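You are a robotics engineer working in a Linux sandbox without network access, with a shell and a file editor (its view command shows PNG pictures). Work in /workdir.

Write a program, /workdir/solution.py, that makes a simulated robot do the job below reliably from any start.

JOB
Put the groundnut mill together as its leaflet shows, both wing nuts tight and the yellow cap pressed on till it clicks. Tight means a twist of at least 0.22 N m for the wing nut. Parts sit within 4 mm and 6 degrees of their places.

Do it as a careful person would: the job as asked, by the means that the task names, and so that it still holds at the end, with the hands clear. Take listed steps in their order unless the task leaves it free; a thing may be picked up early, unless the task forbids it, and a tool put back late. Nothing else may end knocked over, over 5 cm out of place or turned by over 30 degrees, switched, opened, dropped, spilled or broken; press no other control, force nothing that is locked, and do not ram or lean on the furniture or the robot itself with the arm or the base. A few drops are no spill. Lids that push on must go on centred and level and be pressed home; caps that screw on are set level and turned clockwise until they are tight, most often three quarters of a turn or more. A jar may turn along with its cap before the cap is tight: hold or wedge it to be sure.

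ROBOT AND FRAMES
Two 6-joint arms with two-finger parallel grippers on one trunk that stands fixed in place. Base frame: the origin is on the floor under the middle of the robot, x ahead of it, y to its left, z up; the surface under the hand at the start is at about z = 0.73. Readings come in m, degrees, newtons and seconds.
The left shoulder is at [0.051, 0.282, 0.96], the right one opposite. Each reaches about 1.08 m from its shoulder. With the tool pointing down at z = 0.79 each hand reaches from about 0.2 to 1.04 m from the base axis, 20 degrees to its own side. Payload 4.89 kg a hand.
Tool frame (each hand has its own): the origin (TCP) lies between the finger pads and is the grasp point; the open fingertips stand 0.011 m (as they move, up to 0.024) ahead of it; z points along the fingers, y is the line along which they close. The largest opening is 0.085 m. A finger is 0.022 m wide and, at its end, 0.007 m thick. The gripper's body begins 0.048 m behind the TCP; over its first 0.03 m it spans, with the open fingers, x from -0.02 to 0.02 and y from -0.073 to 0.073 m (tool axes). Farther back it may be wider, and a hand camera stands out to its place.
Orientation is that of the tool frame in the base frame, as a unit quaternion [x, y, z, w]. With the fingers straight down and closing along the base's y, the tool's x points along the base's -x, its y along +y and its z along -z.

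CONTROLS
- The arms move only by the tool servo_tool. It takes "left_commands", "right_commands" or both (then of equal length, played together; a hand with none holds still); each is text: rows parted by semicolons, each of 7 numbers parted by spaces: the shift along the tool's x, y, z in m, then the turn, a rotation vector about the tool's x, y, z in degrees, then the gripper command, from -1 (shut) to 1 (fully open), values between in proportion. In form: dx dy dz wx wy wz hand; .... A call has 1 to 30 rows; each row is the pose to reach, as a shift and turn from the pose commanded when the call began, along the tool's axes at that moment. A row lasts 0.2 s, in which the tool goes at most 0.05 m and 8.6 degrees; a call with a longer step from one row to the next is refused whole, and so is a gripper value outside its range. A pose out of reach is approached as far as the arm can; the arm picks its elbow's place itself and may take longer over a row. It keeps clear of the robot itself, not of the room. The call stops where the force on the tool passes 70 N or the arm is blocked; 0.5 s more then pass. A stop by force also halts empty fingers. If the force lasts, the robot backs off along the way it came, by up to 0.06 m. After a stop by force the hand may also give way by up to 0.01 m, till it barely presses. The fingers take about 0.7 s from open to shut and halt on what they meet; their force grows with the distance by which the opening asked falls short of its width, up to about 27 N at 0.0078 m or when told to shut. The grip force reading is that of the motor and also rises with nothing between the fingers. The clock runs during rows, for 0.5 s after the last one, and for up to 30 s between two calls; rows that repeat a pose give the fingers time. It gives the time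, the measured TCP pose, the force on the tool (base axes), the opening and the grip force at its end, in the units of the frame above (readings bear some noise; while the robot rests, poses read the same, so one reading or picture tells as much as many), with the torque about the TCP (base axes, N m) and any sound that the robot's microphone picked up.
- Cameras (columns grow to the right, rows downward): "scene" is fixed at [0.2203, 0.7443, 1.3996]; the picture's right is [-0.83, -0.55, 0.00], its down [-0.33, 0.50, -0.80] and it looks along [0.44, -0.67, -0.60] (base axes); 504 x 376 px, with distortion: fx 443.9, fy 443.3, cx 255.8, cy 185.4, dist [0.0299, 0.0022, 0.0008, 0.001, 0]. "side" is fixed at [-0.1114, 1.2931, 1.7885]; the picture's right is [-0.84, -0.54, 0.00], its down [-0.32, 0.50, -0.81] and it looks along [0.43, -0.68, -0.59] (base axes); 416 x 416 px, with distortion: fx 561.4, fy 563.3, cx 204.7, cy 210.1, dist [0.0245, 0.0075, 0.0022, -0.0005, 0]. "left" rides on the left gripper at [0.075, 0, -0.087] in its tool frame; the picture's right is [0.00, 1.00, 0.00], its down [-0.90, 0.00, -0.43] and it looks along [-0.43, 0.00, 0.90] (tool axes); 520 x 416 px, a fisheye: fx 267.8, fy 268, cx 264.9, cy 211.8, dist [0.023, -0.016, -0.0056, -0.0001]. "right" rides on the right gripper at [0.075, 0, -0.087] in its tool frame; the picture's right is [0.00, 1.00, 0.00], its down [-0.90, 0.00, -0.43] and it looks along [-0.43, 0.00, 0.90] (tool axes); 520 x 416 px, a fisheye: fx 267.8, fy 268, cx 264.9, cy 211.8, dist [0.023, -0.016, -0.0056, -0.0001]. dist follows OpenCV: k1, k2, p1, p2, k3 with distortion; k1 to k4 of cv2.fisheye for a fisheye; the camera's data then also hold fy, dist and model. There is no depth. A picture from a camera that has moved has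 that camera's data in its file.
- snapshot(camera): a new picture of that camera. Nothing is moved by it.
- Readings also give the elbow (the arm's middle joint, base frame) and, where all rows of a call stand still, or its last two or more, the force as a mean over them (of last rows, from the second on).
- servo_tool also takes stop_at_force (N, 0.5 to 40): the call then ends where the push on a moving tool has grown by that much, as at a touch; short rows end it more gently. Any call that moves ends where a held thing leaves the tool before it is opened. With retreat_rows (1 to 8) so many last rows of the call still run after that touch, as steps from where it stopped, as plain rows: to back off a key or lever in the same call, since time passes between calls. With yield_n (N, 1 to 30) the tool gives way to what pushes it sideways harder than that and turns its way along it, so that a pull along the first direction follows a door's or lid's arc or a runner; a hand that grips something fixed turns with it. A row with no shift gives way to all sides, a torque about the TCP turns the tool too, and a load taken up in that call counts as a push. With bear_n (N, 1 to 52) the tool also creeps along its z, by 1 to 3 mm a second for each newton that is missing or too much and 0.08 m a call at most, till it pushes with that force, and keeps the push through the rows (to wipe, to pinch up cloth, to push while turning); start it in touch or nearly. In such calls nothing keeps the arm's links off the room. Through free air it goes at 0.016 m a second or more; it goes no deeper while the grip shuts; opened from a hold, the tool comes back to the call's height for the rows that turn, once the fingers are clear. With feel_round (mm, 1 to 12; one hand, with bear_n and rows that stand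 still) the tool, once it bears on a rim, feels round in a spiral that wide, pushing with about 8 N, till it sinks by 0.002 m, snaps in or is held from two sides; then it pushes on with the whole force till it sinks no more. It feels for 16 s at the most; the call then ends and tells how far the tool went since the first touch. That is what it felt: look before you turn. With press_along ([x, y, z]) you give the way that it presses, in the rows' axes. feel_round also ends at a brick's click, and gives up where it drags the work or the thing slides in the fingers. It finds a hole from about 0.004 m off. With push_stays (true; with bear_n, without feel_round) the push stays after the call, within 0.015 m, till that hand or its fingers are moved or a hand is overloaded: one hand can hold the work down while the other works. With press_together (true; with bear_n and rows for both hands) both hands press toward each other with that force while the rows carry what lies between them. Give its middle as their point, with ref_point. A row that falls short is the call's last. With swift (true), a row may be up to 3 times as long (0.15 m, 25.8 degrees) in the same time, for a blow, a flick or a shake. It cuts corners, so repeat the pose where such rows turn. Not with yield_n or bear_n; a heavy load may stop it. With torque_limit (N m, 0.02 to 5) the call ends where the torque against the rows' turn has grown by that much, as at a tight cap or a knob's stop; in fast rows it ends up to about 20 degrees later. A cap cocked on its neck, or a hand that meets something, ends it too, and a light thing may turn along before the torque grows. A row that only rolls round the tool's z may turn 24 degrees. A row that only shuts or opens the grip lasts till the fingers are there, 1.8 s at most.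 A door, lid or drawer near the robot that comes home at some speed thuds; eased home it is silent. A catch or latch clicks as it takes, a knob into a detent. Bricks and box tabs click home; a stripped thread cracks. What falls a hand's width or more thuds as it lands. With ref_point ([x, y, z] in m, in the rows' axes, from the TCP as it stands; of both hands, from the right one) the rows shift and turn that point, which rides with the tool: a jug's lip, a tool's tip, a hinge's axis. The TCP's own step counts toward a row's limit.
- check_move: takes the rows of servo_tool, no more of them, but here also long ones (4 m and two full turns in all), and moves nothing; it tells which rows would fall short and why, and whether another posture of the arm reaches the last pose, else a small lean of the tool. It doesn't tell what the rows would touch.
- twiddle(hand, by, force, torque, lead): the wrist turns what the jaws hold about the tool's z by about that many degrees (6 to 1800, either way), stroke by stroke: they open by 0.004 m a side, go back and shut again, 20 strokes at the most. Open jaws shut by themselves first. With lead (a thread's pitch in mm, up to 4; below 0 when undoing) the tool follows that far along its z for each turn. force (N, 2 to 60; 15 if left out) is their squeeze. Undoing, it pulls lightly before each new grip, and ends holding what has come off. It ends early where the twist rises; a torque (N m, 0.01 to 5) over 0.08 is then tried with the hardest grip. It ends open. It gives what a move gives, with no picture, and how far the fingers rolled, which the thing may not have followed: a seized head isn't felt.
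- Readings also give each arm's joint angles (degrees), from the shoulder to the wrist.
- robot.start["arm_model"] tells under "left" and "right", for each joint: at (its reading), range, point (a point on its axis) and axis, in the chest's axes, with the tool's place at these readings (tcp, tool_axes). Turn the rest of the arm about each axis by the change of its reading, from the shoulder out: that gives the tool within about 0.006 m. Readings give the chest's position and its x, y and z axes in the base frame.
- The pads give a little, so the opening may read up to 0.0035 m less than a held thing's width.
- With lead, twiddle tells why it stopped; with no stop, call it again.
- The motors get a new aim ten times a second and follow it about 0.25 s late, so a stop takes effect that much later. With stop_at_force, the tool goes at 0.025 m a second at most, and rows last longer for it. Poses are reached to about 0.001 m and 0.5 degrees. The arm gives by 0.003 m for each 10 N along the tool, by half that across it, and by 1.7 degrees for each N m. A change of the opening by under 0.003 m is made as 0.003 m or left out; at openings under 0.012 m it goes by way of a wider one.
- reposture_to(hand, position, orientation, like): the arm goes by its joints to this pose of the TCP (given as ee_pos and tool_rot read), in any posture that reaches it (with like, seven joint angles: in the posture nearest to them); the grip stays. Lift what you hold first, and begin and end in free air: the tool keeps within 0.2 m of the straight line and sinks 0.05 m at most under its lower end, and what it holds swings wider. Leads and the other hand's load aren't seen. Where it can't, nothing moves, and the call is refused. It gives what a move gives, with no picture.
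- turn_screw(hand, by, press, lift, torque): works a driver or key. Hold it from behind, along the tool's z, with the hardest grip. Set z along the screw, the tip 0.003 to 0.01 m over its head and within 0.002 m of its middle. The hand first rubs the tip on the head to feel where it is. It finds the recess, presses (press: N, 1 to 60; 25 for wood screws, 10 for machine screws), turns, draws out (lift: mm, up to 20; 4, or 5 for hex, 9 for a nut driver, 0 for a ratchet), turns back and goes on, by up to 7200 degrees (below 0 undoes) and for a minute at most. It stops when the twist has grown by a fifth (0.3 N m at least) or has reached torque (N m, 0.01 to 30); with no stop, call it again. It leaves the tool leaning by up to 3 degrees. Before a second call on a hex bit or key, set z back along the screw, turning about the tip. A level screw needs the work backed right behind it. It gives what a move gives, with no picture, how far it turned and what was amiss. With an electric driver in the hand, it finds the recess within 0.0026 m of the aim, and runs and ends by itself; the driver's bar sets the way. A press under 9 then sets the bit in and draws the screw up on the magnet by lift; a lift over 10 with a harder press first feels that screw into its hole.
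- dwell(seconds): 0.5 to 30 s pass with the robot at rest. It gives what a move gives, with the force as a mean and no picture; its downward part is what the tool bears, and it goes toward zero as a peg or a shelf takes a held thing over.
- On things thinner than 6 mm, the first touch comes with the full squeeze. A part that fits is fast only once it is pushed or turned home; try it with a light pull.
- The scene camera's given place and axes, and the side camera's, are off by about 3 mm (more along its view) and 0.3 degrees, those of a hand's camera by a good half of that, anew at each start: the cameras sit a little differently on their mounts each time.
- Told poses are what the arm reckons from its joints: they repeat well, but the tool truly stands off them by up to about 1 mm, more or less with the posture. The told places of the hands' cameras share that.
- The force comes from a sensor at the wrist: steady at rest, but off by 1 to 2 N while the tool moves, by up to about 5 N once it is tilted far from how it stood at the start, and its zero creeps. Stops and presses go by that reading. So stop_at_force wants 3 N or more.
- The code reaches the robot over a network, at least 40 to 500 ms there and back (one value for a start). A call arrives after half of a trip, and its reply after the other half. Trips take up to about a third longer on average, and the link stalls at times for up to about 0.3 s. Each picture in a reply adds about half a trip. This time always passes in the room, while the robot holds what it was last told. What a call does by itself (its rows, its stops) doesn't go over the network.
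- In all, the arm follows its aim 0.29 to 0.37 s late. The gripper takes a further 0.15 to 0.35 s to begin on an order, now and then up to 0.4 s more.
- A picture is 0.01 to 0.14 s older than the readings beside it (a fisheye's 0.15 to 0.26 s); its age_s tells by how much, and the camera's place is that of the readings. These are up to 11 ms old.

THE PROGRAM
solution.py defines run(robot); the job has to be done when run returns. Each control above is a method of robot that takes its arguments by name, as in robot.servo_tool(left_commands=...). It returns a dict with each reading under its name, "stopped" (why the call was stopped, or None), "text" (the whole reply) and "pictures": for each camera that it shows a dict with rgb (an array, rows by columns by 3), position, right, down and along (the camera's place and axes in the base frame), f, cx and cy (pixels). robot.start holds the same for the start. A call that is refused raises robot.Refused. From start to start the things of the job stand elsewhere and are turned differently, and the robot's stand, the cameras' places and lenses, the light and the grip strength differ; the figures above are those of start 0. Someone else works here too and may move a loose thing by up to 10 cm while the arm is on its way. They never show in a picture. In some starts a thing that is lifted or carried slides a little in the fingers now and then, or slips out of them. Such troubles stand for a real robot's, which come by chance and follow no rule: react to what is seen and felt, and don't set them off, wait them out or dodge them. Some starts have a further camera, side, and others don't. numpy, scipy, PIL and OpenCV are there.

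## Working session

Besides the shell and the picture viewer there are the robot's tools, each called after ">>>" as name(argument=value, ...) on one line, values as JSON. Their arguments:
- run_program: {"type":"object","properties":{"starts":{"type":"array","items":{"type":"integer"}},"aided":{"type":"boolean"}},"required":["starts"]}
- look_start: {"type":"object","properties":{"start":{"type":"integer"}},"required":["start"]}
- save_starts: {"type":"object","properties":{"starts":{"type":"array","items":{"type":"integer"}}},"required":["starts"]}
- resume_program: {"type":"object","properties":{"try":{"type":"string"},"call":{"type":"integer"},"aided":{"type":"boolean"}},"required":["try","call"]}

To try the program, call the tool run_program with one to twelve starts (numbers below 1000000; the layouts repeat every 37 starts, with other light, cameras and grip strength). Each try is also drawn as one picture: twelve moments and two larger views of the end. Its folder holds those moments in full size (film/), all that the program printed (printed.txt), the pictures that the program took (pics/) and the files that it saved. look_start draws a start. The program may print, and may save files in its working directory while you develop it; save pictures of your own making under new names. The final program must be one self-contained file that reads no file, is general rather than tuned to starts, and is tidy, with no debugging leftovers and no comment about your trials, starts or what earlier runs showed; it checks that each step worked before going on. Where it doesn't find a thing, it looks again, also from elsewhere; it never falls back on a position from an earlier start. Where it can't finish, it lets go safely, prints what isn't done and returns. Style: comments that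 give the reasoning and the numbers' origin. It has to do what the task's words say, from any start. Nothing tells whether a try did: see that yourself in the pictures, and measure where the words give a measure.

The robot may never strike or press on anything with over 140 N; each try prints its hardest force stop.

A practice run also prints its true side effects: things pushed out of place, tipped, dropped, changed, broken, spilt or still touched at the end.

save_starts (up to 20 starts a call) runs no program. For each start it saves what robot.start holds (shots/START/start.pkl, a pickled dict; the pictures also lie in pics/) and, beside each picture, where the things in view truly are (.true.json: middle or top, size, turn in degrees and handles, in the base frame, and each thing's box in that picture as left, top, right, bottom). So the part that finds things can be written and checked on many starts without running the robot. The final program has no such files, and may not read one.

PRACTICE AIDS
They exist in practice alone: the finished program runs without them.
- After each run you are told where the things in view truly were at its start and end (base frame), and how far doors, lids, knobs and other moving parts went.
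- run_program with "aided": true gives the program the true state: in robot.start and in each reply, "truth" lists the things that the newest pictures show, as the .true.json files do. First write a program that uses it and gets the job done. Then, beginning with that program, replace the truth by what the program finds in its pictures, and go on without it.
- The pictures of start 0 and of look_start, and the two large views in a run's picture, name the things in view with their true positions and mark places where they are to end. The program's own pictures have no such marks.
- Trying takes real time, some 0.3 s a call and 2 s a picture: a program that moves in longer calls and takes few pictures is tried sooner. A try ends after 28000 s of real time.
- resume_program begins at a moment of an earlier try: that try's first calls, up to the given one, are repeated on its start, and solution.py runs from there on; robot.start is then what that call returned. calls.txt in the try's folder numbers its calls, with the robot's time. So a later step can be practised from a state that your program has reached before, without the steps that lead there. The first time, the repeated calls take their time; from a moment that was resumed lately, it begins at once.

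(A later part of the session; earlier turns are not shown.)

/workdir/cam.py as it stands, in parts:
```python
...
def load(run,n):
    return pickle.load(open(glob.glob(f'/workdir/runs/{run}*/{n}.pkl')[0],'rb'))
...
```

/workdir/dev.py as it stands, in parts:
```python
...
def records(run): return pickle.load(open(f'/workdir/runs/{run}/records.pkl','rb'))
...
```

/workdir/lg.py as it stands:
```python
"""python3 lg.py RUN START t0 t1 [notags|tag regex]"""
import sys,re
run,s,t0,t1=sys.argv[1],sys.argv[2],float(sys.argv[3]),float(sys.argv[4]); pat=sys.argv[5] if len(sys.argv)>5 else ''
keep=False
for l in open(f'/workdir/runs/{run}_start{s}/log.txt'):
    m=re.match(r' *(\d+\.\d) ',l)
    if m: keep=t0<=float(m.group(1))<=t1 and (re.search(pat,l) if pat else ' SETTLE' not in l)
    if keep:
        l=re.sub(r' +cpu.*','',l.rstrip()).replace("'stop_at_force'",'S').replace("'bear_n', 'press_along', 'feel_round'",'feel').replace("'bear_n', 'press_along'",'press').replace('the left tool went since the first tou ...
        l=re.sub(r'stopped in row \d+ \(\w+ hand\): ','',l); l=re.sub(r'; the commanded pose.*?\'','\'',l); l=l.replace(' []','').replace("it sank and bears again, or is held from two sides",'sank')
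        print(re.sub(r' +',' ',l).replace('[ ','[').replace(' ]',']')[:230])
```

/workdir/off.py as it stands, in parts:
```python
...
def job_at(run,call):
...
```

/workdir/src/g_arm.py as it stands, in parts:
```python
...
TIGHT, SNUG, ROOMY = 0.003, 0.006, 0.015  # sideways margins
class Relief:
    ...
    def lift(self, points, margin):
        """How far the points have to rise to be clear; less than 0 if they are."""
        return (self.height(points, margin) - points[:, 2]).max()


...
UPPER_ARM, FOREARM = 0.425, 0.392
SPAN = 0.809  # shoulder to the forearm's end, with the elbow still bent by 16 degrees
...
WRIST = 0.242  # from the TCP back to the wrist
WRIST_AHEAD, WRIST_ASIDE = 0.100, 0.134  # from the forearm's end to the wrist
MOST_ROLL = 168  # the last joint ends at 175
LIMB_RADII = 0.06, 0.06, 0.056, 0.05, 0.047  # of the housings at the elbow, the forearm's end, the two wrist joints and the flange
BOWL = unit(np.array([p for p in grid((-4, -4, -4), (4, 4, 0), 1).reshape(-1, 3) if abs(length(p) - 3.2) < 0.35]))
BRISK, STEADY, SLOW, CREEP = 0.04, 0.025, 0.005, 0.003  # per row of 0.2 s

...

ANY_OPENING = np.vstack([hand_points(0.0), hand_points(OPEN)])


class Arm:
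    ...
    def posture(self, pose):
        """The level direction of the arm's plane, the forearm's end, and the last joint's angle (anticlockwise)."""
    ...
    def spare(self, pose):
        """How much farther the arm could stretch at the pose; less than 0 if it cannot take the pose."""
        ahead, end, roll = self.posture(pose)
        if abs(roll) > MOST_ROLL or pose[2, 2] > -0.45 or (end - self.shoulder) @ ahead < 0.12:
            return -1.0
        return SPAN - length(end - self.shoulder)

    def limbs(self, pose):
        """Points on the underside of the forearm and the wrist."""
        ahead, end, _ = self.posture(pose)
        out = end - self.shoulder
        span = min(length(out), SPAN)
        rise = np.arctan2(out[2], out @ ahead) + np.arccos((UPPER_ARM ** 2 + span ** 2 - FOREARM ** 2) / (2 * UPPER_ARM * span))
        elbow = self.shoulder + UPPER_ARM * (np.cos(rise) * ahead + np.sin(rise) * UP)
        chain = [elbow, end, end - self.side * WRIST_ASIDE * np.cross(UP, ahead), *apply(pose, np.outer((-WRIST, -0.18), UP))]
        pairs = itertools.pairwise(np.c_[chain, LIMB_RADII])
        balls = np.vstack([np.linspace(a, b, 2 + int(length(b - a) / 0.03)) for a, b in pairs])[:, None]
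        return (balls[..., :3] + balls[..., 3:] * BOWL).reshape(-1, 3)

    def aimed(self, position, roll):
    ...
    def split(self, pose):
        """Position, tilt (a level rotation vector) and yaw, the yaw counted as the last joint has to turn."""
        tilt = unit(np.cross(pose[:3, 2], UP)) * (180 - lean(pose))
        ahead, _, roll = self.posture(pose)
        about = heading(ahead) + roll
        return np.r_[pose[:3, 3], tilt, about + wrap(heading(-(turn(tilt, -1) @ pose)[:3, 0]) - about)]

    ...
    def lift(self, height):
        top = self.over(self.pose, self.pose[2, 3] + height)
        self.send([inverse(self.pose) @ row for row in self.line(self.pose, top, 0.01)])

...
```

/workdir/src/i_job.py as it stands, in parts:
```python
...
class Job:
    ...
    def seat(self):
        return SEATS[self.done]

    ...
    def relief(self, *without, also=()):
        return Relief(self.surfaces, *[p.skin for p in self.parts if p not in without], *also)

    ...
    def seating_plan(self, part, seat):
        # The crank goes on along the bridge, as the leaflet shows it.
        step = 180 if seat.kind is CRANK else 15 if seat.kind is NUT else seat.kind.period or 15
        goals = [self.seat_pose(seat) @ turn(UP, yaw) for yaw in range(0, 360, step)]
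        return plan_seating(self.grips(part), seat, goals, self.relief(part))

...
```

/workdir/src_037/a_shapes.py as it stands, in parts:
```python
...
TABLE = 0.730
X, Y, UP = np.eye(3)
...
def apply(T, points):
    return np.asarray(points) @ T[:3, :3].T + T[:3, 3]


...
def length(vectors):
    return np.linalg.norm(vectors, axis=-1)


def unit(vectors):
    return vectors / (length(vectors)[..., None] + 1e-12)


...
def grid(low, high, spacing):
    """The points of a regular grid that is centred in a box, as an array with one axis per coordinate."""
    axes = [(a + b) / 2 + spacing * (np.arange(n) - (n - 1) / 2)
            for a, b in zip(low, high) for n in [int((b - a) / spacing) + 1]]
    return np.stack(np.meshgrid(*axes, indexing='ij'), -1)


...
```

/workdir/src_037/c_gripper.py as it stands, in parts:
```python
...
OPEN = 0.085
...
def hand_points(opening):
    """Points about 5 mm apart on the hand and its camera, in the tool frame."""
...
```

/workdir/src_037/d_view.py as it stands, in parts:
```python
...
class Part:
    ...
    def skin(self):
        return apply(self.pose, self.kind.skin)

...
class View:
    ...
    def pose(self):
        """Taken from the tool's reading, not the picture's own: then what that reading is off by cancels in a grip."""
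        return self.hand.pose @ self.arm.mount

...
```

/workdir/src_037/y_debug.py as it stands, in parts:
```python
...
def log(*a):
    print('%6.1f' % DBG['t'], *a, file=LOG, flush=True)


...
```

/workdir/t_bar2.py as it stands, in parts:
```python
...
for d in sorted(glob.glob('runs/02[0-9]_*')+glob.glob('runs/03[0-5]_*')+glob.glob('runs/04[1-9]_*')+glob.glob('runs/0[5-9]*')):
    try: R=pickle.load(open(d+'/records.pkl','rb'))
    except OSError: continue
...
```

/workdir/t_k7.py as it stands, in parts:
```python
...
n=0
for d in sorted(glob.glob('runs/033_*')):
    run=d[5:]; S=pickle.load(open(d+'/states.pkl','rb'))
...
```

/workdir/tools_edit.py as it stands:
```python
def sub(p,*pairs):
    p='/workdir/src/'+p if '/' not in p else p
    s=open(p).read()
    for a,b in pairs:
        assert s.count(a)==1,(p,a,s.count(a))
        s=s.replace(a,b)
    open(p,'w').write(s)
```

```bash
cd /workdir && python3 lg.py 041 408 560 640 "PLAN|LOAD|TARGET|MILL|RETRY|NUDGE|SEATED" | cut -c1-190; echo; python3 lg.py 041 408 1740 1830 "PLAN|LOAD|TARGET|MILL|RETRY|NUDGE|SEATED"| cut -c1-190; echo;  python3 lg.py 041 408 0 2000 "NUDGE|LOAD (plate|bridge)" | sed 's/moved.*ERR/ERR/' | cut -c1-130
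```

```text
 577.5 LOAD plate [0.7996 0.2585 0.9667] sup 0.57 moved [0.2 -0. -0.7] rot [0.1 -0.3 -0.1] ERR [0.6 -0.5 0.7] yaw 0.5 tilt 0/0.1 why 0.57 [60]
 577.5 TARGET base [0.8019 0.2568 0.8232] sup 0.52 moved [2.4 -1.4 0.] rot [0. 0. 0.2] ERR [2.9 -1.2 0.2] yaw -0.5 tilt 0/0.0 [60]
 585.5 LOAD plate [0.7988 0.2579 0.9194] sup 0.52 moved [0.1 -0. 0.2] rot [0. 1. 0.] ERR [-0.2 -0.1 0.4] yaw -0.3 tilt 2/1.3 why 0.53 [61]
 587.4 LOAD plate [0.7992 0.2578 0.9161] sup 0.54 moved [0.1 -0. 0.4] rot [-0. 2.2 -0.] ERR [0.2 -0.2 0.1] yaw -0.1 tilt 5/3.2 why 0.55 [62]
 587.4 NUDGE why [-0.2 0.2667 1.] [-0.08 0.1067 0.5]
 592.8 LOAD plate [0.7981 0.2574 0.9646] sup 0.58 moved [-0.2 -0. -0.1] rot [-0. 1. 0.] ERR [0.1 -0.6 0.6] yaw -0.1 tilt 1/1.0 why 0.58 [63]
 592.8 TARGET base [0.802 0.2564 0.8232] sup 0.51 moved [2.5 -1.8 0.] rot [0. 0. 0.1] ERR [3. -1.6 0.2] yaw -0.6 tilt 0/0.0 [63]
 592.8 RETRY why the base is not where it was
 626.3 MILL base [0.7995 0.2577 0.8232] sup 0.42 moved [-0. -0.5 0.] rot [0. 0. -0.1] ERR [0.5 -0.3 0.2] yaw -0.8 tilt 0/0.0 [64, 65]
 626.3 SEATED plate [0.799 0.2571 0.8107] sup 0.20 moved [-0.5 -0.6 -3.1] rot [0. 0. -4.2] ERR [167. 64.1 74.7] yaw -33.0 tilt 0/0.0 colour 0.1371 [64, 65]
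 626.3 SEATED plate [0.7987 0.2573 0.8304] sup 0.18 moved [-0.7 -0.4 16.5] rot [-2.1 -1.4 -7.6] ERR [166.7 64.3 94.4] yaw -36.3 tilt 0/2.5 colour 0.1953 [64, 65]

1743.0 MILL base [0.7971 0.2593 0.8232] sup 0.35 moved [-0.8 0.4 0.] rot [0. 0. -0.5] ERR [-1.9 1.3 0.2] yaw -0.4 tilt 0/0.0 [139, 140]
1743.0 SEATED crank [0.7779 0.2218 0.9526] sup 0.33 moved [-0.2 0.8 -0.4] rot [0. 0. -0.7] ERR [-0.1 1.8 0.6] yaw -0.7 tilt 3/0.0 colour 0.878 [139, 140]
1743.0 SEATED crank [0.7764 0.2193 0.9508] sup 0.39 moved [-1.7 -1.7 -2.2] rot [5.3 -4.2 0.5] ERR [-1.6 -0.7 -1.2] yaw 0.5 tilt 3/6.8 colour 0.9112 [139, 140]
1743.0 PLAN cap [0.6729 -0.0045 0.7386] left cost 0.0/0.0 tilt 0->0 roll 84->77 rise 0.000 goal [0.799 0.2571 0.946]
1771.5 LOAD cap [0.7989 0.2583 0.9682] sup 0.52 moved [-0.6 -0.1 0.6] rot [0. -0.5 0.] why 0.54 [142]
1771.5 TARGET base [0.8005 0.2595 0.8232] sup 0.44 moved [3.4 0.3 0.] rot [0. 0. 0.8] ERR [1.5 1.5 0.2] yaw 0.4 tilt 0/0.0 [142]
1771.5 RETRY why the base is not where it was
1811.8 MILL base [0.7974 0.2591 0.8232] sup 0.35 moved [0.3 -0.1 0.] rot [0. 0. 0.] ERR [-1.6 1.1 0.2] yaw -0.4 tilt 0/0.0 [143, 144]
1811.8 SEATED cap [0.7967 0.2578 0.9545] sup 0.10 moved [-1.8 0.6 -0.1] rot [0. 0. 0.] colour 0.0 [143, 144]
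1811.8 SEATED cap [0.7988 0.2584 0.9607] sup 0.11 moved [0.3 1.2 6.1] rot [3.7 -1.9 -0.] colour 0.0012 [143, 144]

 577.5 LOAD plate [0.7996 0.2585 0.9667] sup 0.57 ERR [0.6 -0.5 0.7] yaw 0.5 tilt 0/0.1 why 0.57 [60]
 585.5 LOAD plate [0.7988 0.2579 0.9194] sup 0.52 ERR [-0.2 -0.1 0.4] yaw -0.3 tilt 2/1.3 why 0.53 [61]
 587.4 LOAD plate [0.7992 0.2578 0.9161] sup 0.54 ERR [0.2 -0.2 0.1] yaw -0.1 tilt 5/3.2 why 0.55 [62]
 587.4 NUDGE why [-0.2 0.2667 1.] [-0.08 0.1067 0.5]
 592.8 LOAD plate [0.7981 0.2574 0.9646] sup 0.58 ERR [0.1 -0.6 0.6] yaw -0.1 tilt 1/1.0 why 0.58 [63]
 749.4 LOAD plate [0.7993 0.2586 0.9667] sup 0.49 ERR [-0.7 0.6 -0.3] yaw -0.0 tilt 0/0.1 why 0.49 [93]
 757.5 LOAD plate [0.7994 0.2586 0.9192] sup 0.48 ERR [-0.6 0.6 -0.8] yaw -0.4 tilt 0/0.3 why 0.48 [94]
 759.5 LOAD plate [0.7996 0.2588 0.9155] sup 0.47 ERR [-0.4 -0.2 -0.5] yaw -0.4 tilt 0/0.3 why 0.47 [95]
 876.8 NUDGE why [-0.1333 1. 0.3] [-0.0533 0.4 0.15]
 941.0 NUDGE why [0.1333 -0.2 0.] [-0. 0.32 0.15]
1158.4 LOAD bridge [0.7987 0.2588 0.967] sup 0.61 ERR [-0.3 -0.2 0.] yaw -0.1 tilt 0/0.2 why 0.61 [115]
1167.7 LOAD bridge [0.7978 0.2577 0.9192] sup 0.62 ERR [-0.2 -0.3 0.2] yaw 0.0 tilt 3/2.7 why 0.62 [116]
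1167.7 NUDGE why [0.5333 0.1333 -0.4] [0.2133 0.0533 -0.2]
1173.0 LOAD bridge [0.7984 0.258 0.9656] sup 0.62 ERR [-0.6 0. 0.6] yaw -0.5 tilt 0/0.5 why 0.62 [117]
1182.4 LOAD bridge [0.7983 0.2582 0.92] sup 0.62 ERR [-0.7 0.2 -0.] yaw 0.3 tilt 1/1.7 why 0.62 [118]
1182.4 NUDGE why [1. -0.9333 -0.6] [0.6133 -0.32 -0.5]
1187.4 LOAD bridge [0.7987 0.2578 0.9657] sup 0.59 ERR [-0.3 -0.2 0.7] yaw 0.3 tilt 0/0.4 why 0.59 [119]
1197.9 LOAD bridge [0.7988 0.258 0.9187] sup 0.63 ERR [-0.2 -0. 0.7] yaw 0.2 tilt 1/0.6 why 0.63 [120]
1199.5 LOAD bridge [0.7987 0.2582 0.9162] sup 0.65 ERR [-0.3 0.2 0.2] yaw 0.2 tilt 1/0.6 why 0.65 [121]
```

```bash
cd /workdir && python3 lg.py 041 416 955 985 | cut -c1-200; echo; python3 lg.py 041 411 655 675 | cut -c1-200; echo; python3 lg.py 041 410 100 135 "PLAN|REFIT|RETRY|FOUND" | cut -c1-200 | grep -E "bush|RETRY"; echo;  python3 lg.py 041 419 0 2000 "MILL" | sed 's/sup.*moved/moved/' | awk 'NR%2==0' | cut -c1-130
```

```text
 956.0 . 430 l 11 [0.8101 0.1093 0.9962] roll 95.3 tilt 0.3 w 0.0849 F [-0.9, 0.1, -0.1] tw 0.01
 956.0 MILL base [0.8095 0.108 0.8232] sup 0.44 moved [-0.5 -1.5 0.] rot [0. 0. 0.1] ERR [-0.5 -1. 0.2] yaw -0.0 tilt 0/0.0 [89, 90]
 956.0 REFIT spindle [0.8101 0.1091 0.8514] sup 0.40 moved [0.2 0.9 0.] rot [0. 0. -0.2] ERR [0.1 0.1 -0.6] yaw 1.7 tilt 0/0.0 [89, 90]
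 956.0 SEATED wing nut [0.8008 0.0422 0.9068] sup 0.50 moved [0.8 1.6 -6.3] rot [0. 0. 61.2] ERR [0.8 0.2 0.8] yaw 0.2 tilt 0/0.0 colour 0.4253 [89, 90]
 956.0 STEP 431 advance 13 wing nut
 956.0 PLAN wing nut [0.8389 -0.0209 0.7387] left cost 1.0/1.0 tilt 0->0 roll 5->0 rise 0.000 goal [0.819 0.1753 0.9045]
 962.5 . 432 l 17 [0.8384 -0.0203 0.9221] roll 5.0 tilt 0.3 w 0.0295 F [-0.3, -0.4, 0.7] tw -0.00
 964.7 . 433 l 8 [0.8388 -0.0211 0.7924] roll 4.9 tilt 0.1 w 0.0295 F [-0.8, 0.2, 0.2] tw -0.01
 964.7 REFIT wing nut [0.84 -0.0204 0.7387] sup 0.44 moved [1.1 0.5 0.] rot [0. 0. 1.9] ERR [1. -0.4 -0.3] yaw -0.1 tilt 0/0.0 [91]
 966.8 . 435 l 6 [0.8397 -0.0209 0.7924] roll 6.4 tilt 0.1 w 0.0295 F [-0.6, -1.0, 0.4] tw -0.01
 969.2 . 436 l 9 [0.8427 -0.0211 0.7684] roll 6.8 tilt 0.7 w 0.0295 F [-0.5, 0.3, 0.3] tw 0.01 [S] ['the left forearm leant on something, up to 38 N', 'hardest press of base, trunk or arm so far: 38 N
 969.2 RETRY why the left arm fell short
 969.2 STEP 436 recover 13 wing nut
 971.9 . 437 l 10 [0.8424 -0.0209 0.9117] roll 6.8 tilt 0.1 w 0.0295 F [-0.7, -0.6, -0.6] tw 0.02 ['the left forearm leant on something, up to 37 N', 'hardest press of base, trunk or arm so far: 38 N'
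 971.9 RETRY why the left arm fell short
 971.9 STEP 437 recover 13 wing nut
 978.6 . 438 l 30 [0.6192 0.5006 1.0506] roll -22.3 tilt 0.1 w 0.0849 F [-0.8, -0.4, -0.1] tw 0.00 ['hardest press of base, trunk or arm so far: 38 N']
 980.2 . 440 l 4 [0.6595 0.5015 1.0498] roll -20.3 tilt 0.0 w 0.0849 F [-1.0, 0.2, 0.3] tw 0.01 ['hardest press of base, trunk or arm so far: 38 N']
 983.0 . 442 l 9 [0.7592 0.4813 1.0493] roll -16.8 tilt 14.8 w 0.0849 F [-0.3, 0.2, 0.7] tw 0.01 ['hardest press of base, trunk or arm so far: 38 N']
 984.5 . 444 l 4 [0.7996 0.4813 1.0503] roll -16.2 tilt 14.8 w 0.0849 F [-0.1, 0.6, 0.3] tw -0.01 ['hardest press of base, trunk or arm so far: 38 N']

 656.0 . 247 l 6 [0.7585 0.3668 0.8361] roll 81.2 tilt 45.0 w 0.0176 F [-1.7, 0.2, 2.5] tw -0.01
 658.8 . 248 l 9 [0.7584 0.3678 0.8025] roll 81.1 tilt 45.0 w 0.0176 F [-1.3, 0.4, 2.8] tw -0.00 [S]
 661.2 . 249 l 4 [0.7585 0.3678 0.8024] roll 81.3 tilt 44.8 w 0.0038 F [-1.0, 0.5, 2.5] tw 0.01
 663.2 . 250 l 4 [0.7586 0.3678 0.8143] roll 81.3 tilt 44.8 w 0.0038 F [-1.6, 0.8, 0.9] tw 0.02
 669.7 . 251 l 27 [0.8392 0.1772 1.0359] roll 80.6 tilt 44.6 w 0.0038 F [-1.4, 1.4, 2.1] tw 0.01
 671.3 . 252 l 3 [0.8407 0.1784 1.0326] roll 80.4 tilt 44.7 w 0.0038 F [-0.6, 0.6, 2.1] tw 0.02
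 671.3 LOAD hopper [0.7951 0.1716 0.992] sup 0.49 moved [0.5 1.8 -1.9] rot [-3.1 -1.2 -3.] ERR [-0.9 0.6 -1.] tilt 4/4.8 why 0.66 [65]
 671.3 RETRY why the hopper has shifted in the fingers
 671.3 STEP 253 recover 8 hopper
 673.9 . 254 l 4 [0.8409 0.1783 1.0363] roll 80.4 tilt 44.7 w 0.0038 F [-0.8, 1.0, 1.3] tw 0.01 [S]

 125.2 PLAN bush [0.8901 0.1464 0.7477] left cost 0.0/0.0 tilt 0->0 roll 39->35 rise 0.000 goal [0.768 0.1854 0.749]
 132.0 REFIT bush [0.8883 0.1465 0.7477] sup 0.01 moved [-1.8 0.1 0.] rot [0. 0. 0.] ERR [37.3 89.5 -0.3] tilt 0/0.0 [27]
 132.0 RETRY why the bush is not where it was

 169.1 MILL base [0.7283 0.1445 0.8232] moved [0.2 0. 0.] rot [0. 0. 0.] ERR [-0.7 0.5 0.2] yaw 0.5 tilt 0/0.0 [29, 30]
 254.3 MILL base [0.7282 0.1447 0.8232] moved [-0.1 0.7 0.] rot [0. 0. 0.2] ERR [-0.8 0.7 0.2] yaw 0.6 tilt 0/0.0 [37, 38]
 375.1 MILL base [0.7321 0.1482 0.8232] moved [2.7 0.5 0.] rot [0. 0. 2.4] ERR [0.1 0.2 0.2] yaw 0.3 tilt 0/0.0 [46, 47]
 469.6 MILL base [0.7316 0.1483 0.8232] moved [-0.4 -0.5 0.] rot [0. 0. 0.2] ERR [-0.4 0.3 0.2] yaw 0.3 tilt 0/0.0 [54, 55]
 567.0 MILL base [0.7321 0.1483 0.8232] moved [0.1 -0.1 0.] rot [0. 0. -0.1] ERR [0.1 0.3 0.2] yaw -0.0 tilt 0/0.0 [64, 65]
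 659.0 MILL base [0.7321 0.1483 0.8232] moved [0.3 -0.2 0.] rot [0. 0. -0.1] ERR [0.1 0.3 0.2] yaw -0.1 tilt 0/0.0 [72, 73]
 754.3 MILL base [0.7319 0.1483 0.8232] moved [0.1 -0. 0.] rot [0. 0. -0.1] ERR [-0.1 0.3 0.2] yaw -0.2 tilt 0/0.0 [82, 83]
 974.5 MILL base [0.7316 0.1489 0.8232] moved [-0.1 0.3 0.] rot [0. 0. 0.2] ERR [-0.4 0.9 0.2] yaw -0.1 tilt 0/0.0 [88, 89]
1203.4 MILL base [0.7317 0.1486 0.8232] moved [0.2 0.2 0.] rot [0. 0. -0.] ERR [-0.3 0.6 0.2] yaw -0.0 tilt 0/0.0 [94, 95]
1262.1 MILL base [0.7314 0.1485 0.8232] moved [0. 0. 0.] rot [0. 0. -0.1] ERR [-0.6 0.5 0.2] yaw -0.0 tilt 0/0.0 [100, 101]
```

```bash
cd /workdir && grep -l "leant on" runs/*/log.txt; grep -h "leant on" runs/*/log.txt | cut -c1-60,150-260 | head -20; sed -n 1,5p runs/041_start416/calls.txt | cut -c1-300; grep -n "^43[5-7]" runs/041_start416/calls.txt | cut -c1-400; ls runs/041_start416 | grep -v "^v" ; cat > t_k.py <<'EOF'
from off import *
job=job_at('041_start416',436); arm=job.arms[0]
print(arm.pose, arm.spare(arm.pose))
ahead,end,_=arm.posture(arm.pose); print('ahead',ahead,'end',end)
out=end-arm.shoulder; span=min(length(out),SPAN)
rise=np.arctan2(out[2],out@ahead)+np.arccos((UPPER_ARM**2+span**2-FOREARM**2)/(2*UPPER_ARM*span))
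elbow=arm.shoulder+UPPER_ARM*(np.cos(rise)*ahead+np.sin(rise)*UP); print('elbow',elbow)
left=np.cross(UP,ahead)
for p in job.mill:
    top=p.skin[p.skin[:,2].argmax()]; d=top-end
    print(p.kind.name,top,'ahead %.3f left %.3f up %.3f'%(d@ahead,d@left,d[2]))
for p in job.loose:
    top=p.skin[p.skin[:,2].argmax()]; d=top-end
    print(' loose',p.kind.name,top,'ahead %.3f left %.3f up %.3f'%(d@ahead,d@left,d[2]))
print(job.relief().lift(arm.limbs(arm.pose),SNUG))
S=pickle.load(open('shots/0/start.pkl','rb'))
print(S['arm_model']['left'])
EOF
python3 t_k.py
```

```text
runs/041_start416/log.txt
 649.1    . 292 l 10 [ 0.8886 -0.1165  0.8041] roll -5.3 tilomething, up to 13 N']
 651.2    . 293 l 4 [ 0.8885 -0.1163  0.8031] roll -4.9 tilt10 N']
 652.9    . 294 l 5 [ 0.8892 -0.1154  0.8441] roll -4.9 tilt 8 N']
 969.2    . 436 l 9 [ 0.8427 -0.0211  0.7684] roll 6.8 tilt ething, up to 38 N', 'hardest press of base, trunk or arm so far: 38 N']
 971.9    . 437 l 10 [ 0.8424 -0.0209  0.9117] roll 6.8 tilto 37 N', 'hardest press of base, trunk or arm so far: 38 N']
1 3.9 s servo_tool
2 5.2 s servo_tool
3 6.7 s servo_tool
4 10.7 s servo_tool
5 10.8 s snapshot
435:435 966.8 s servo_tool
436:436 969.2 s servo_tool
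437:437 971.9 s servo_tool
calls.txt
film
film.png
log.txt
pics
printed.txt
records.pkl
solution.py
states.pkl
[[-0.9702  0.2421  0.0114  0.8427]
 [ 0.242   0.9703 -0.0054 -0.0211]
 [-0.0124 -0.0025 -0.9999  0.7684]
 [ 0.      0.      0.      1.    ]] 0.022380706151159058
ahead [ 0.9349 -0.355   0.    ] end [0.794  0.141  1.0091]
elbow [0.4366 0.2767 1.0956]
base [0.7987 0.0439 0.9164] ahead 0.039 left -0.089 up -0.093
bush [0.8256 0.1078 0.7844] ahead 0.041 left -0.020 up -0.225
pan [0.8593 0.1037 0.7777] ahead 0.074 left -0.012 up -0.231
spindle [0.8116 0.1106 0.9518] ahead 0.027 left -0.022 up -0.057
burr [0.8347 0.0925 0.8057] ahead 0.055 left -0.031 up -0.203
worm [0.8184 0.1034 0.8455] ahead 0.036 left -0.026 up -0.164
spacer [0.8083 0.0433 0.8078] ahead 0.048 left -0.086 up -0.201
spacer [0.8262 0.1801 0.8078] ahead 0.016 left 0.048 up -0.201
plate [0.8045 0.1433 0.8194] ahead 0.009 left 0.006 up -0.190
hopper [0.8534 0.1044 0.8708] ahead 0.069 left -0.013 up -0.138
spacer [0.8083 0.0432 0.8838] ahead 0.048 left -0.086 up -0.125
spacer [0.8272 0.178  0.8838] ahead 0.018 left 0.046 up -0.125
bridge [0.8021 0.1219 0.8964] ahead 0.014 left -0.015 up -0.113
wing nut [0.8162 0.0309 0.9155] ahead 0.060 left -0.095 up -0.094
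 loose crank [ 0.6142 -0.0778  0.788 ] ahead -0.090 left -0.268 up -0.221
 loose cap [ 0.6804 -0.159   0.7472] ahead 0.000 left -0.321 up -0.262
 loose wing nut [ 0.8587 -0.0231  0.7473] ahead 0.119 left -0.130 up -0.262
-0.010958515820940429
{'at': [3.65, 18.52, 0.0, 83.88, 102.39, 89.97, 3.65], 'range': [[-170.0, 170.0], [-95.0, 112.0], [0.0, 0.0], [2.0, 164.0], [-66.0, 273.0], [-170.0, 170.0], [-175.0, 175.0]], 'point': [[0.06, 0.42, 0.0], [0.0512, 0.2823, 0.0], [0.0512, 0.2823, 0.0], [0.1943, 0.4044, 0.403], [0.5764, 0.3801, 0.3188], [0.5683, 0.2533, 0.3188], [0.6681, 0.2469, 0.2187]], 'axis': [[0.0, 0.0, -1.0], [0.0636, 0.998, 0.0], [0.0, 0.0, 0.0], [0.0636, 0.998, 0.0], [-0.0636, -0.998, 0.0], [0.998, -0.0636, -0.0002], [0.0003, 0.0005, 1.0]], 'slides': [False, False, False, False, False, False, False], 'tcp': [0.668, 0.2468, 0.0767], 'tool_axes': [[-1.0, 0.0, 0.0003], [0.0, 1.0, -0.0005], [-0.0003, -0.0005, -1.0]]}
```

```bash
cd /workdir && grep -B4 -A3 "up to 13 N" runs/041_start416/log.txt | cut -c1-260; grep "up to 3[78] N" runs/041_start416/log.txt | cut -c100-400; grep -c "hardest press" runs/*/log.txt | grep -v ":0"; ls runs/041_start416/film runs/041_start416/pics | head -40
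```

```text
 641.9    . 288 l 16 [ 0.8894 -0.1162  0.9975] roll -5.1 tilt 30.1 w 0.0301 F [0.8, 0.8, 0.1] tw 0.02 [] 
 644.4    . 289 l 9 [ 0.891  -0.1154  0.8398] roll -4.9 tilt 30.3 w 0.0301 F [1.1, -0.3, 0.8] tw 0.02 [] 
 644.4 REFIT spacer [ 0.8951 -0.1184  0.7619] sup 0.64 moved [-0.7  0.2  0. ] rot [0. 0. 0.] ERR [ 0.1 -0.4 -0.1] tilt 0/0.0 [75] cpu 45
 646.4    . 291 l 6 [ 0.89   -0.1148  0.8398] roll -4.8 tilt 29.6 w 0.0301 F [1.3, 0.3, 0.8] tw 0.02 [] 
 649.1    . 292 l 10 [ 0.8886 -0.1165  0.8041] roll -5.3 tilt 30.1 w 0.0301 F [1.7, 0.4, 0.6] tw 0.02 ['stop_at_force'] ['the left forearm leant on something, up to 13 N']
 651.2    . 293 l 4 [ 0.8885 -0.1163  0.8031] roll -4.9 tilt 30.2 w 0.0177 F [1.7, 0.5, 1.0] tw 0.02 [] ['the left forearm leant on something, up to 10 N']
 652.9    . 294 l 5 [ 0.8892 -0.1154  0.8441] roll -4.9 tilt 30.1 w 0.0177 F [1.3, 0.5, -0.6] tw 0.05 [] ['the left forearm leant on something, up to 8 N']
 658.8    . 295 l 26 [0.8132 0.1791 1.0017] roll -15.6 tilt 30.1 w 0.0177 F [1.4, -0.5, -0.2] tw 0.02 [] 
 ['stop_at_force'] ['the left forearm leant on something, up to 38 N', 'hardest press of base, trunk or arm so far: 38 N']
.02 [] ['the left forearm leant on something, up to 37 N', 'hardest press of base, trunk or arm so far: 38 N']
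runs/041_start416/log.txt:196
runs/041_start416/film:
00_0s.png
01_38s.png
02_107s.png
03_153s.png
04_221s.png
05_354s.png
06_500s.png
07_787s.png
08_920s.png
09_1077s.png
10_1323s.png
11_1486s.png

runs/041_start416/pics:
000_left.json
000_left.png
000_right.json
000_right.png
000_scene.json
000_scene.png
000_side.json
000_side.png
007_left.json
007_left.png
009_left.json
009_left.png
011_left.json
011_left.png
014_left.json
014_left.png
016_left.json
016_left.png
019_left.json
019_left.png
021_left.json
021_left.png
023_left.json
023_left.png
026_left.json
```

```bash
cd /workdir && cat > t_k.py <<'EOF'
from off import *
S=pickle.load(open('runs/041_start416/states.pkl','rb')); c=max(k for k in S if k<290)
job=job_at('041_start416',c); arm=job.arms[0]
v=pickle.load(open('runs/041_start416/v075.pkl','rb')); P=v['pose'].copy(); P[:3,3]=0.8886,-0.1165,0.8041
ahead,end,_=arm.posture(P); print('ahead',ahead,'end',end, 'z',P[:3,2],arm.spare(P))
left=np.cross(UP,ahead)
out=end-arm.shoulder; span=min(length(out),SPAN)
rise=np.arctan2(out[2],out@ahead)+np.arccos((UPPER_ARM**2+span**2-FOREARM**2)/(2*UPPER_ARM*span))
elbow=arm.shoulder+UPPER_ARM*(np.cos(rise)*ahead+np.sin(rise)*UP); print('elbow',elbow, 'fore dir',unit(end-elbow)@np.c_[ahead,left,UP])
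w=apply(P,-WRIST*UP); print('wrist',(w-end)@np.c_[ahead,left,UP])
for p in job.mill:
    k=length(p.skin-end).argmin(); d=p.skin[k]-end
    print(p.kind.name,p.skin[k],'ahead %.3f left %.3f up %.3f'%(d@ahead,d@left,d[2]), 'dist %.3f'%length(d))
print(job.relief().lift(arm.limbs(P),SNUG),job.relief().lift(arm.limbs(P),0.0015))
EOF
python3 t_k.py
```

```text
ahead [ 0.9102 -0.4142  0.    ] end [0.7592 0.1016 0.9626] z [ 0.4392 -0.2493 -0.8631] 0.04093274163877303
elbow [0.4251 0.2536 1.1004] fore dir [ 0.9362 -0.     -0.3515]
wrist [ 0.0864 -0.134   0.0503]
base [0.7994 0.0447 0.9164] ahead 0.060 left -0.035 up -0.046 dist 0.084
bush [0.7943 0.1074 0.7844] ahead 0.030 left 0.020 up -0.178 dist 0.182
pan [0.7602 0.1029 0.7777] ahead 0.000 left 0.002 up -0.185 dist 0.185
spindle [0.8065 0.1097 0.9518] ahead 0.040 left 0.027 up -0.011 dist 0.049
burr [0.7821 0.1052 0.8057] ahead 0.019 left 0.013 up -0.157 dist 0.159
worm [0.7992 0.1084 0.8455] ahead 0.034 left 0.023 up -0.117 dist 0.124
spacer [0.7965 0.0491 0.8078] ahead 0.056 left -0.032 up -0.155 dist 0.168
spacer [0.8141 0.169  0.8078] ahead 0.022 left 0.084 up -0.155 dist 0.178
plate [0.7743 0.1049 0.8194] ahead 0.012 left 0.009 up -0.143 dist 0.144
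hopper [0.7661 0.1034 0.8708] ahead 0.006 left 0.005 up -0.092 dist 0.092
spacer [0.7965 0.0491 0.8838] ahead 0.056 left -0.032 up -0.079 dist 0.102
-0.0016561596198463313 -0.03755773711293031
```

View /workdir/runs/041_start416/film/08_920s.png

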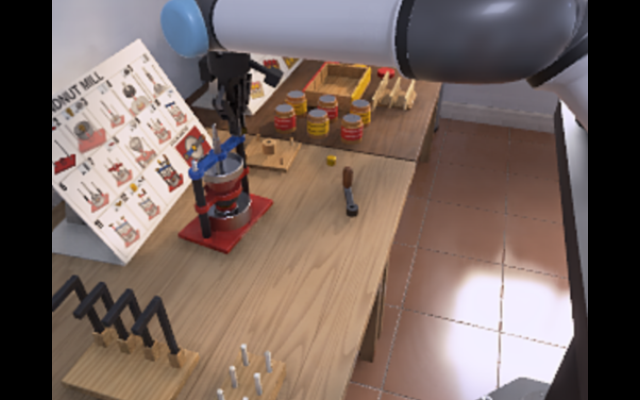

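```bash
cd /workdir && cat > solution.py <<'EOF'
import pickle, cv2, numpy as np
def run(robot):
    s=robot.start
    print({k:v for k,v in s.items() if k.startswith('left_')}); print(s['text'])
    out={}
    for c in ('scene','side','right','left'):
        try:
            r=robot.snapshot(camera=c); out[c]=r['pictures'][c]
        except Exception as e: print(c,e)
    pickle.dump((dict(s),out,r.get('truth')),open('contact.pkl','wb'))
EOF
```

```text
(no output)
```

>>> resume_program(try="runs/041_start416", call=436, aided=true)

```text
start 416: the program ran to its end; ended at 970 s after 4 calls; force stops 0; side effects: gm spindle is still touched; picture: runs/042_start416/film.png
truly, at the start (base frame, m): mill base middle [0.81, 0.109, 0.823], turned -98.0 degrees; paste pan middle [0.856, 0.317, 0.747], turned -92.0 degrees; spindle bush middle [0.585, 0.167, 0.748], turned 83.0 degrees; mill spindle middle [0.825, -0.146, 0.843], turned -86.0 degrees; grinding burr middle [0.56, 0.349, 0.737], turned -53.0 degrees; feed worm middle [0.52, 0.221, 0.75], turned 36.0 degrees; post spacer middle [0.71, -0.051, 0.762], turned 121.0 degrees; post spacer middle [0.895, -0.118, 0.762], turned -33.0 degrees; post spacer middle [0.671, -0.097, 0.762], turned 59.0 degrees; post spacer middle [0.723, -0.145, 0.762], turned 14.0 degrees; grinding plate middle [0.662, 0.151, 0.736], turned -86.0 degrees; mill hopper middle [0.742, 0.309, 0.76], turned -179.0 degrees; mill bridge middle [0.524, 0.061, 0.736], turned -91.0 degrees; mill crank middle [0.591, -0.029, 0.759], turned -68.0 degrees; wing nut middle [0.578, -0.156, 0.739], turned 157.0 degrees; wing nut middle [0.839, -0.02, 0.739], turned 166.0 degrees
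truly, at the end (base frame, m): mill base middle [0.81, 0.109, 0.823], turned -98.0 degrees; paste pan middle [0.81, 0.109, 0.761], turned -100.0 degrees; spindle bush middle [0.81, 0.109, 0.767], turned 76.0 degrees; mill spindle middle [0.81, 0.109, 0.852], turned -36.0 degrees; grinding burr middle [0.81, 0.11, 0.798], turned -98.0 degrees; post spacer middle [0.8, 0.042, 0.853], turned 127.0 degrees; post spacer middle [0.819, 0.177, 0.853], turned -21.0 degrees; post spacer middle [0.819, 0.176, 0.776], turned 88.0 degrees; post spacer middle [0.8, 0.042, 0.776], turned 26.0 degrees; grinding plate middle [0.81, 0.109, 0.814], turned -98.0 degrees; mill hopper middle [0.81, 0.11, 0.841], turned 171.0 degrees; mill bridge middle [0.81, 0.109, 0.891], turned -98.0 degrees; mill crank middle [0.591, -0.029, 0.759], turned -68.0 degrees; wing nut middle [0.8, 0.042, 0.906], turned 143.0 degrees; wing nut middle [0.839, -0.02, 0.739], turned 166.0 degrees; spindle cap middle [0.671, -0.159, 0.739], turned 117.0 degrees
{'left_ee_pos': [0.8427, -0.0211, 0.7684], 'left_tool_rot': [0.122, 0.993, -0.001, 0.006], 'left_force': [-0.5, 0.3, 0.3], 'left_mean force': [-0.55, -0.11, 0.17], 'left_moment': [-0.03, -0.05, -0.01], 'left_grip_width': 0.0295, 'left_finger_force': 0.0, 'left_joint angles': [20.8, 71.7, 0.0, 30.8, 103.2, 89.9, 6.8], 'left_elbow': [0.4351, 0.2699, 1.0931]}
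time_s: 969.2
left_ee_pos: [0.8427, -0.0211, 0.7684]
left_tool_rot: [0.122, 0.993, -0.001, 0.006]
left_force: [-0.5, 0.3, 0.3]
left_mean force: [-0.55, -0.11, 0.17]
left_moment: [-0.03, -0.05, -0.01]
left_grip_width: 0.0295
left_finger_force: 0.0
left_joint angles: [20.8, 71.7, 0.0, 30.8, 103.2, 89.9, 6.8]
left_elbow: [0.4351, 0.2699, 1.0931]
right_ee_pos: [0.4495, -0.5003, 1.0804]
right_tool_rot: [0.001, 1.0, 0.0, 0.003]
right_force: [0.4, -1.0, -0.5]
right_mean force: [0.49, -0.9, -0.57]
right_moment: [0.14, 0.06, -0.01]
right_grip_width: 0.0853
right_finger_force: 0.1
right_joint angles: [-31.3, -15.6, 0.0, 112.6, 97.2, 89.9, -31.3]
right_elbow: [-0.0341, -0.3539, 1.369]
left joints allow a turn about the tool's z of: [180.0, -160.0]
the left forearm leant on something, up to 38 N
chest position: [-0.001, -0.0002, 0.9601]
chest axes: [[1.0, 0.0, 0.0011], [0.0, 1.0, 0.0001], [-0.0011, -0.0001, 1.0]]
hardest press of base, trunk or arm so far: 38 N
```

```bash
cd /workdir && python3 build.py >/dev/null && cat > t_k.py <<'EOF'
import pickle,cv2,numpy as np
s,out,t=pickle.load(open('runs/042_start416/contact.pkl','rb'))
print(out.keys())
ims=[cv2.resize(out[c]['rgb'],None,fx=800/out[c]['rgb'].shape[0],fy=800/out[c]['rgb'].shape[0],interpolation=cv2.INTER_CUBIC) for c in ('scene','side') if c in out]
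cv2.imwrite('v/a.png',np.hstack(ims)[...,::-1])
EOF
python3 t_k.py
```

```text
dict_keys(['scene', 'side', 'right', 'left'])
```

View /workdir/v/a.png

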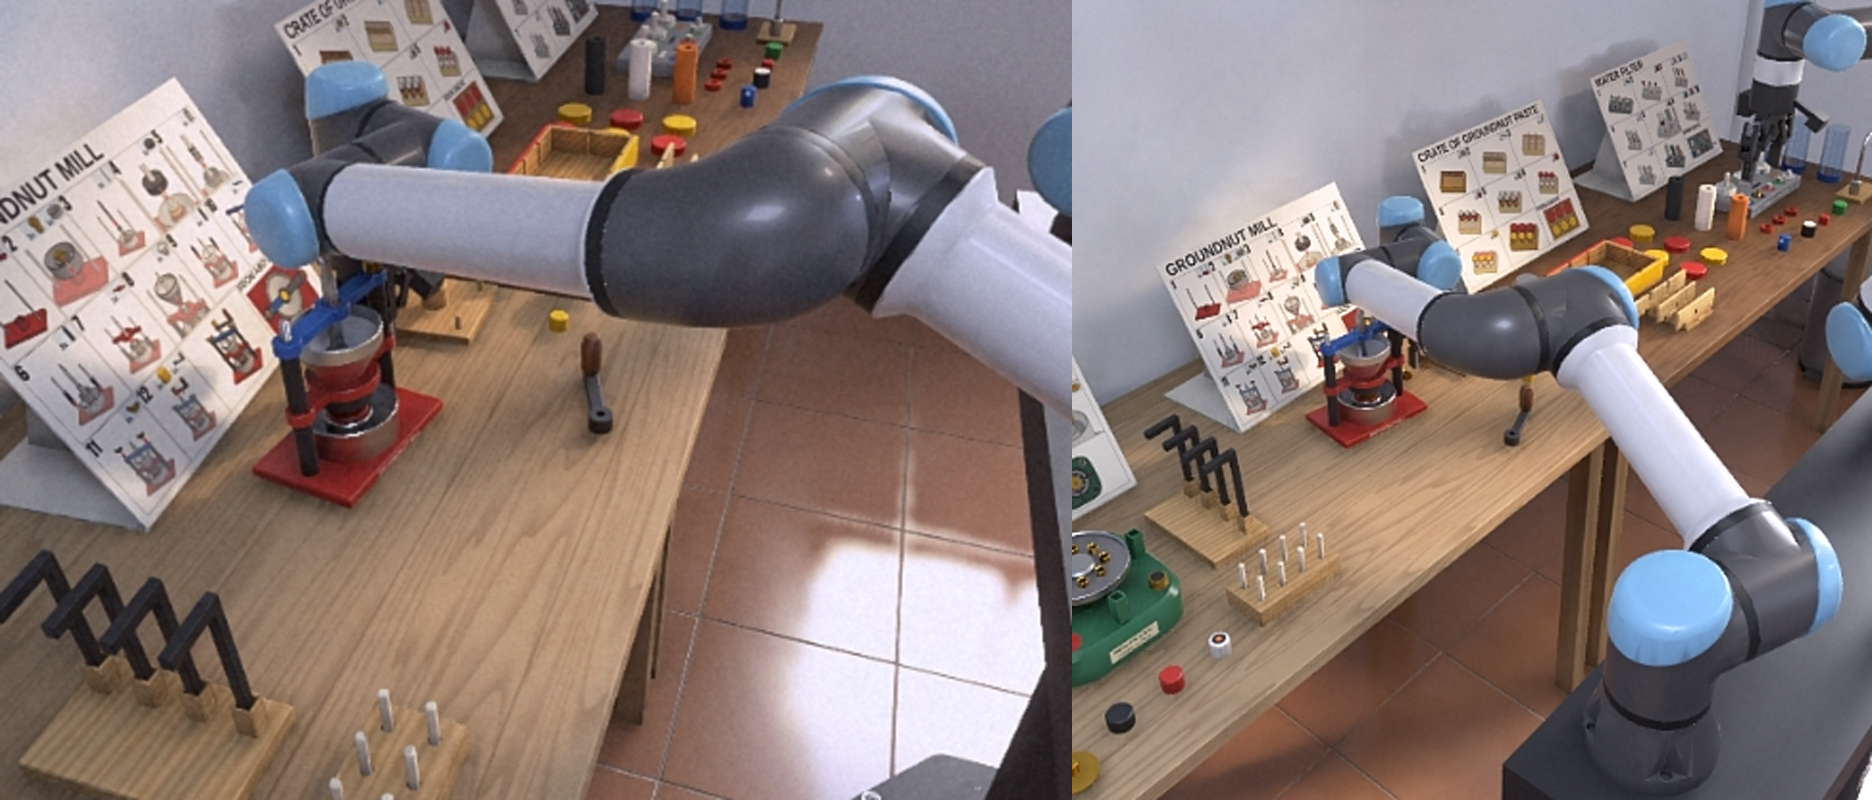

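```bash
cd /workdir && grep -n "def grid" -A5 src/*.py; grep -n "BOWL\|LIMB_RADII\|limbs(" src/*.py; cat > e1.py <<'EOF'
from tools_edit import sub
sub('g_arm.py',('''LIMB_RADII = 0.06, 0.06, 0.056, 0.05, 0.047  # of the housings at the elbow, the forearm's end, the two wrist joints and the flange
BOWL = unit(np.array([p for p in grid((-4, -4, -4), (4, 4, 0), 1).reshape(-1, 3) if abs(length(p) - 3.2) < 0.35]))
''',''),
('''ANY_OPENING = np.vstack([hand_points(0.0), hand_points(OPEN)])
''','''def block(low, high):
    """Points on a block's faces, so close that the spindle's tip, widened by SNUG, cannot pass between them."""
    points = np.stack(np.meshgrid(*[np.linspace(a, b, 2 + int((b - a) / 0.0125)) for a, b in zip(low, high)]), -1).reshape(-1, 3)
    return points[((points == low) | (points == high)).any(axis=1)]


ANY_OPENING = np.vstack([hand_points(0.0), hand_points(OPEN)])
# Blocks round the forearm's front and the two wrist links, each from its outer joint; x runs along the link.
LINKS = (block((-0.25, -0.07, -0.06), (0.047, 0.07, 0.0)), block((-0.16, -0.05, -0.047), (-0.05, 0.05, 0.047)),
         block((-0.05, -0.047, -0.06), (0.047, 0.047, 0.095)))
'''),
('''        chain = [elbow, end, end - self.side * WRIST_ASIDE * np.cross(UP, ahead), *apply(pose, np.outer((-WRIST, -0.18), UP))]
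        pairs = itertools.pairwise(np.c_[chain, LIMB_RADII])
        balls = np.vstack([np.linspace(a, b, 2 + int(length(b - a) / 0.03)) for a, b in pairs])[:, None]
        return (balls[..., :3] + balls[..., 3:] * BOWL).reshape(-1, 3)
''','''        left, wrist = np.cross(UP, ahead), apply(pose, -WRIST * UP)
        link = unit(np.cross(pose[:3, 2], left))
        frames = (end, unit(end - elbow), left), (wrist, link, left), (wrist, link, np.cross(pose[:3, 2], link))
        return np.vstack([at + points @ (x, y, np.cross(x, y)) for points, (at, x, y) in zip(LINKS, frames)])
'''),
('"""Points on the underside of the forearm and the wrist."""','"""Points on the forearm and the wrist."""'))
EOF
python3 e1.py; python3 build.py; cat > t_k.py <<'EOF'
from off import *
import glob,time
print([len(l) for l in LINKS])
job=job_at('041_start416',436); arm=job.arms[0]; r=job.relief(); print('969',r.lift(arm.limbs(arm.pose),SNUG))
t=time.time(); [arm.limbs(arm.pose) for _ in range(100)]; print((time.time()-t)*10,'ms')
P=pickle.load(open('runs/041_start416/v075.pkl','rb'))['pose'].copy(); P[:3,3]=0.8886,-0.1165,0.8041; print('649',r.lift(arm.limbs(P),SNUG))
L=arm.limbs(arm.pose); print(L.min(0),L.max(0))
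EOF
python3 t_k.py
```

```text
src/a_shapes.py:189:def grid(low, high, spacing):
src/a_shapes.py-190-    """The points of a regular grid that is centred in a box, as an array with one axis per coordinate."""
src/a_shapes.py-191-    axes = [(a + b) / 2 + spacing * (np.arange(n) - (n - 1) / 2)
src/a_shapes.py-192-            for a, b in zip(low, high) for n in [int((b - a) / spacing) + 1]]
src/a_shapes.py-193-    return np.stack(np.meshgrid(*axes, indexing='ij'), -1)
src/a_shapes.py-194-
src/g_arm.py:47:LIMB_RADII = 0.06, 0.06, 0.056, 0.05, 0.047  # of the housings at the elbow, the forearm's end, the two wrist joints and the flange
src/g_arm.py:48:BOWL = unit(np.array([p for p in grid((-4, -4, -4), (4, 4, 0), 1).reshape(-1, 3) if abs(length(p) - 3.2) < 0.35]))
src/g_arm.py:115:    def limbs(self, pose):
src/g_arm.py:123:        pairs = itertools.pairwise(np.c_[chain, LIMB_RADII])
src/g_arm.py:125:        return (balls[..., :3] + balls[..., 3:] * BOWL).reshape(-1, 3)
src/g_arm.py:179:            return pose[2, 3] + 0.012 + max(relief.lift(apply(pose, body), ROOMY), relief.lift(self.limbs(pose), ROOMY))
src/h_plan.py:114:    if spare < 0 or relief.lift(arm.limbs(pose), SNUG) > 0:
2199 lines
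[938, 452, 546]
969 0.011568396072563103
0.21140813827514648 ms
649 0.02815742981477487
[ 0.5288 -0.0809  0.9147] [0.9016 0.2977 1.071 ]
```

```bash
cd /workdir && cat > t_k.py <<'EOF'
from off import *
import glob,time,sys
for d in sorted(glob.glob('runs/033_*')+glob.glob('runs/035_*')+glob.glob('runs/041_*'))[int(sys.argv[1])::2]:
    try: S=pickle.load(open(d+'/states.pkl','rb'))
    except OSError: continue
    R=pickle.load(open(d+'/records.pkl','rb')); out=[]
    L=[l for l in open(d+'/log.txt') if ' PLAN ' in l]
    for c,s in S.items():
        j=s['job']
        if s['step']!='advance' or len(j['mill'])>j['done']+1 or j['done']<3: continue
        job=job_at(d[5:],c); job.setbacks=0; seat=job.seat
        old=[l for l in L if float(l.split()[0])>=s['dbg']['t']-0.06][0]
        if seat.kind.name not in old or abs(float(old.split('goal')[1].replace('[',' ').replace(']',' ').split()[2])-TABLE-seat.z)>0.002: continue
        plans=[p for p in (job.seating_plan(p,seat) for p in job.loose if p.kind is seat.kind) if p]
        oc=float(old.split('cost')[1].split()[0].split('/')[1])
        if not plans: out.append('%d %s NONE'%(c,seat.kind.name))
        elif min(p.cost for p in plans)>oc+1.2: out.append('%d %s %.1f->%.1f'%(c,seat.kind.name,oc,min(p.cost for p in plans)))
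    print(d[5:],out,flush=True)
EOF
(python3 t_k.py 0 > o0.txt 2>&1 &); timeout 570 python3 t_k.py 1 > o1.txt 2>&1; cat o0.txt o1.txt
```

```text
033_start14 []
033_start27 []
033_start30 []
033_start32 ['291 plate 5.5->7.2']
035_start370 ['274 plate 5.5->7.2']
035_start372 []
035_start378 []
035_start380 ['569 wing nut NONE', '701 cap 0.7->2.0']
041_start408 []
041_start411 []
041_start416 ['431 wing nut NONE']
033_start24 []
033_start28 []
033_start31 []
033_start35 []
035_start375 []
035_start377 []
035_start381 []
041_start410 []
041_start413 []
041_start419 ['422 wing nut 0.6->3.3']
041_start422 []
```

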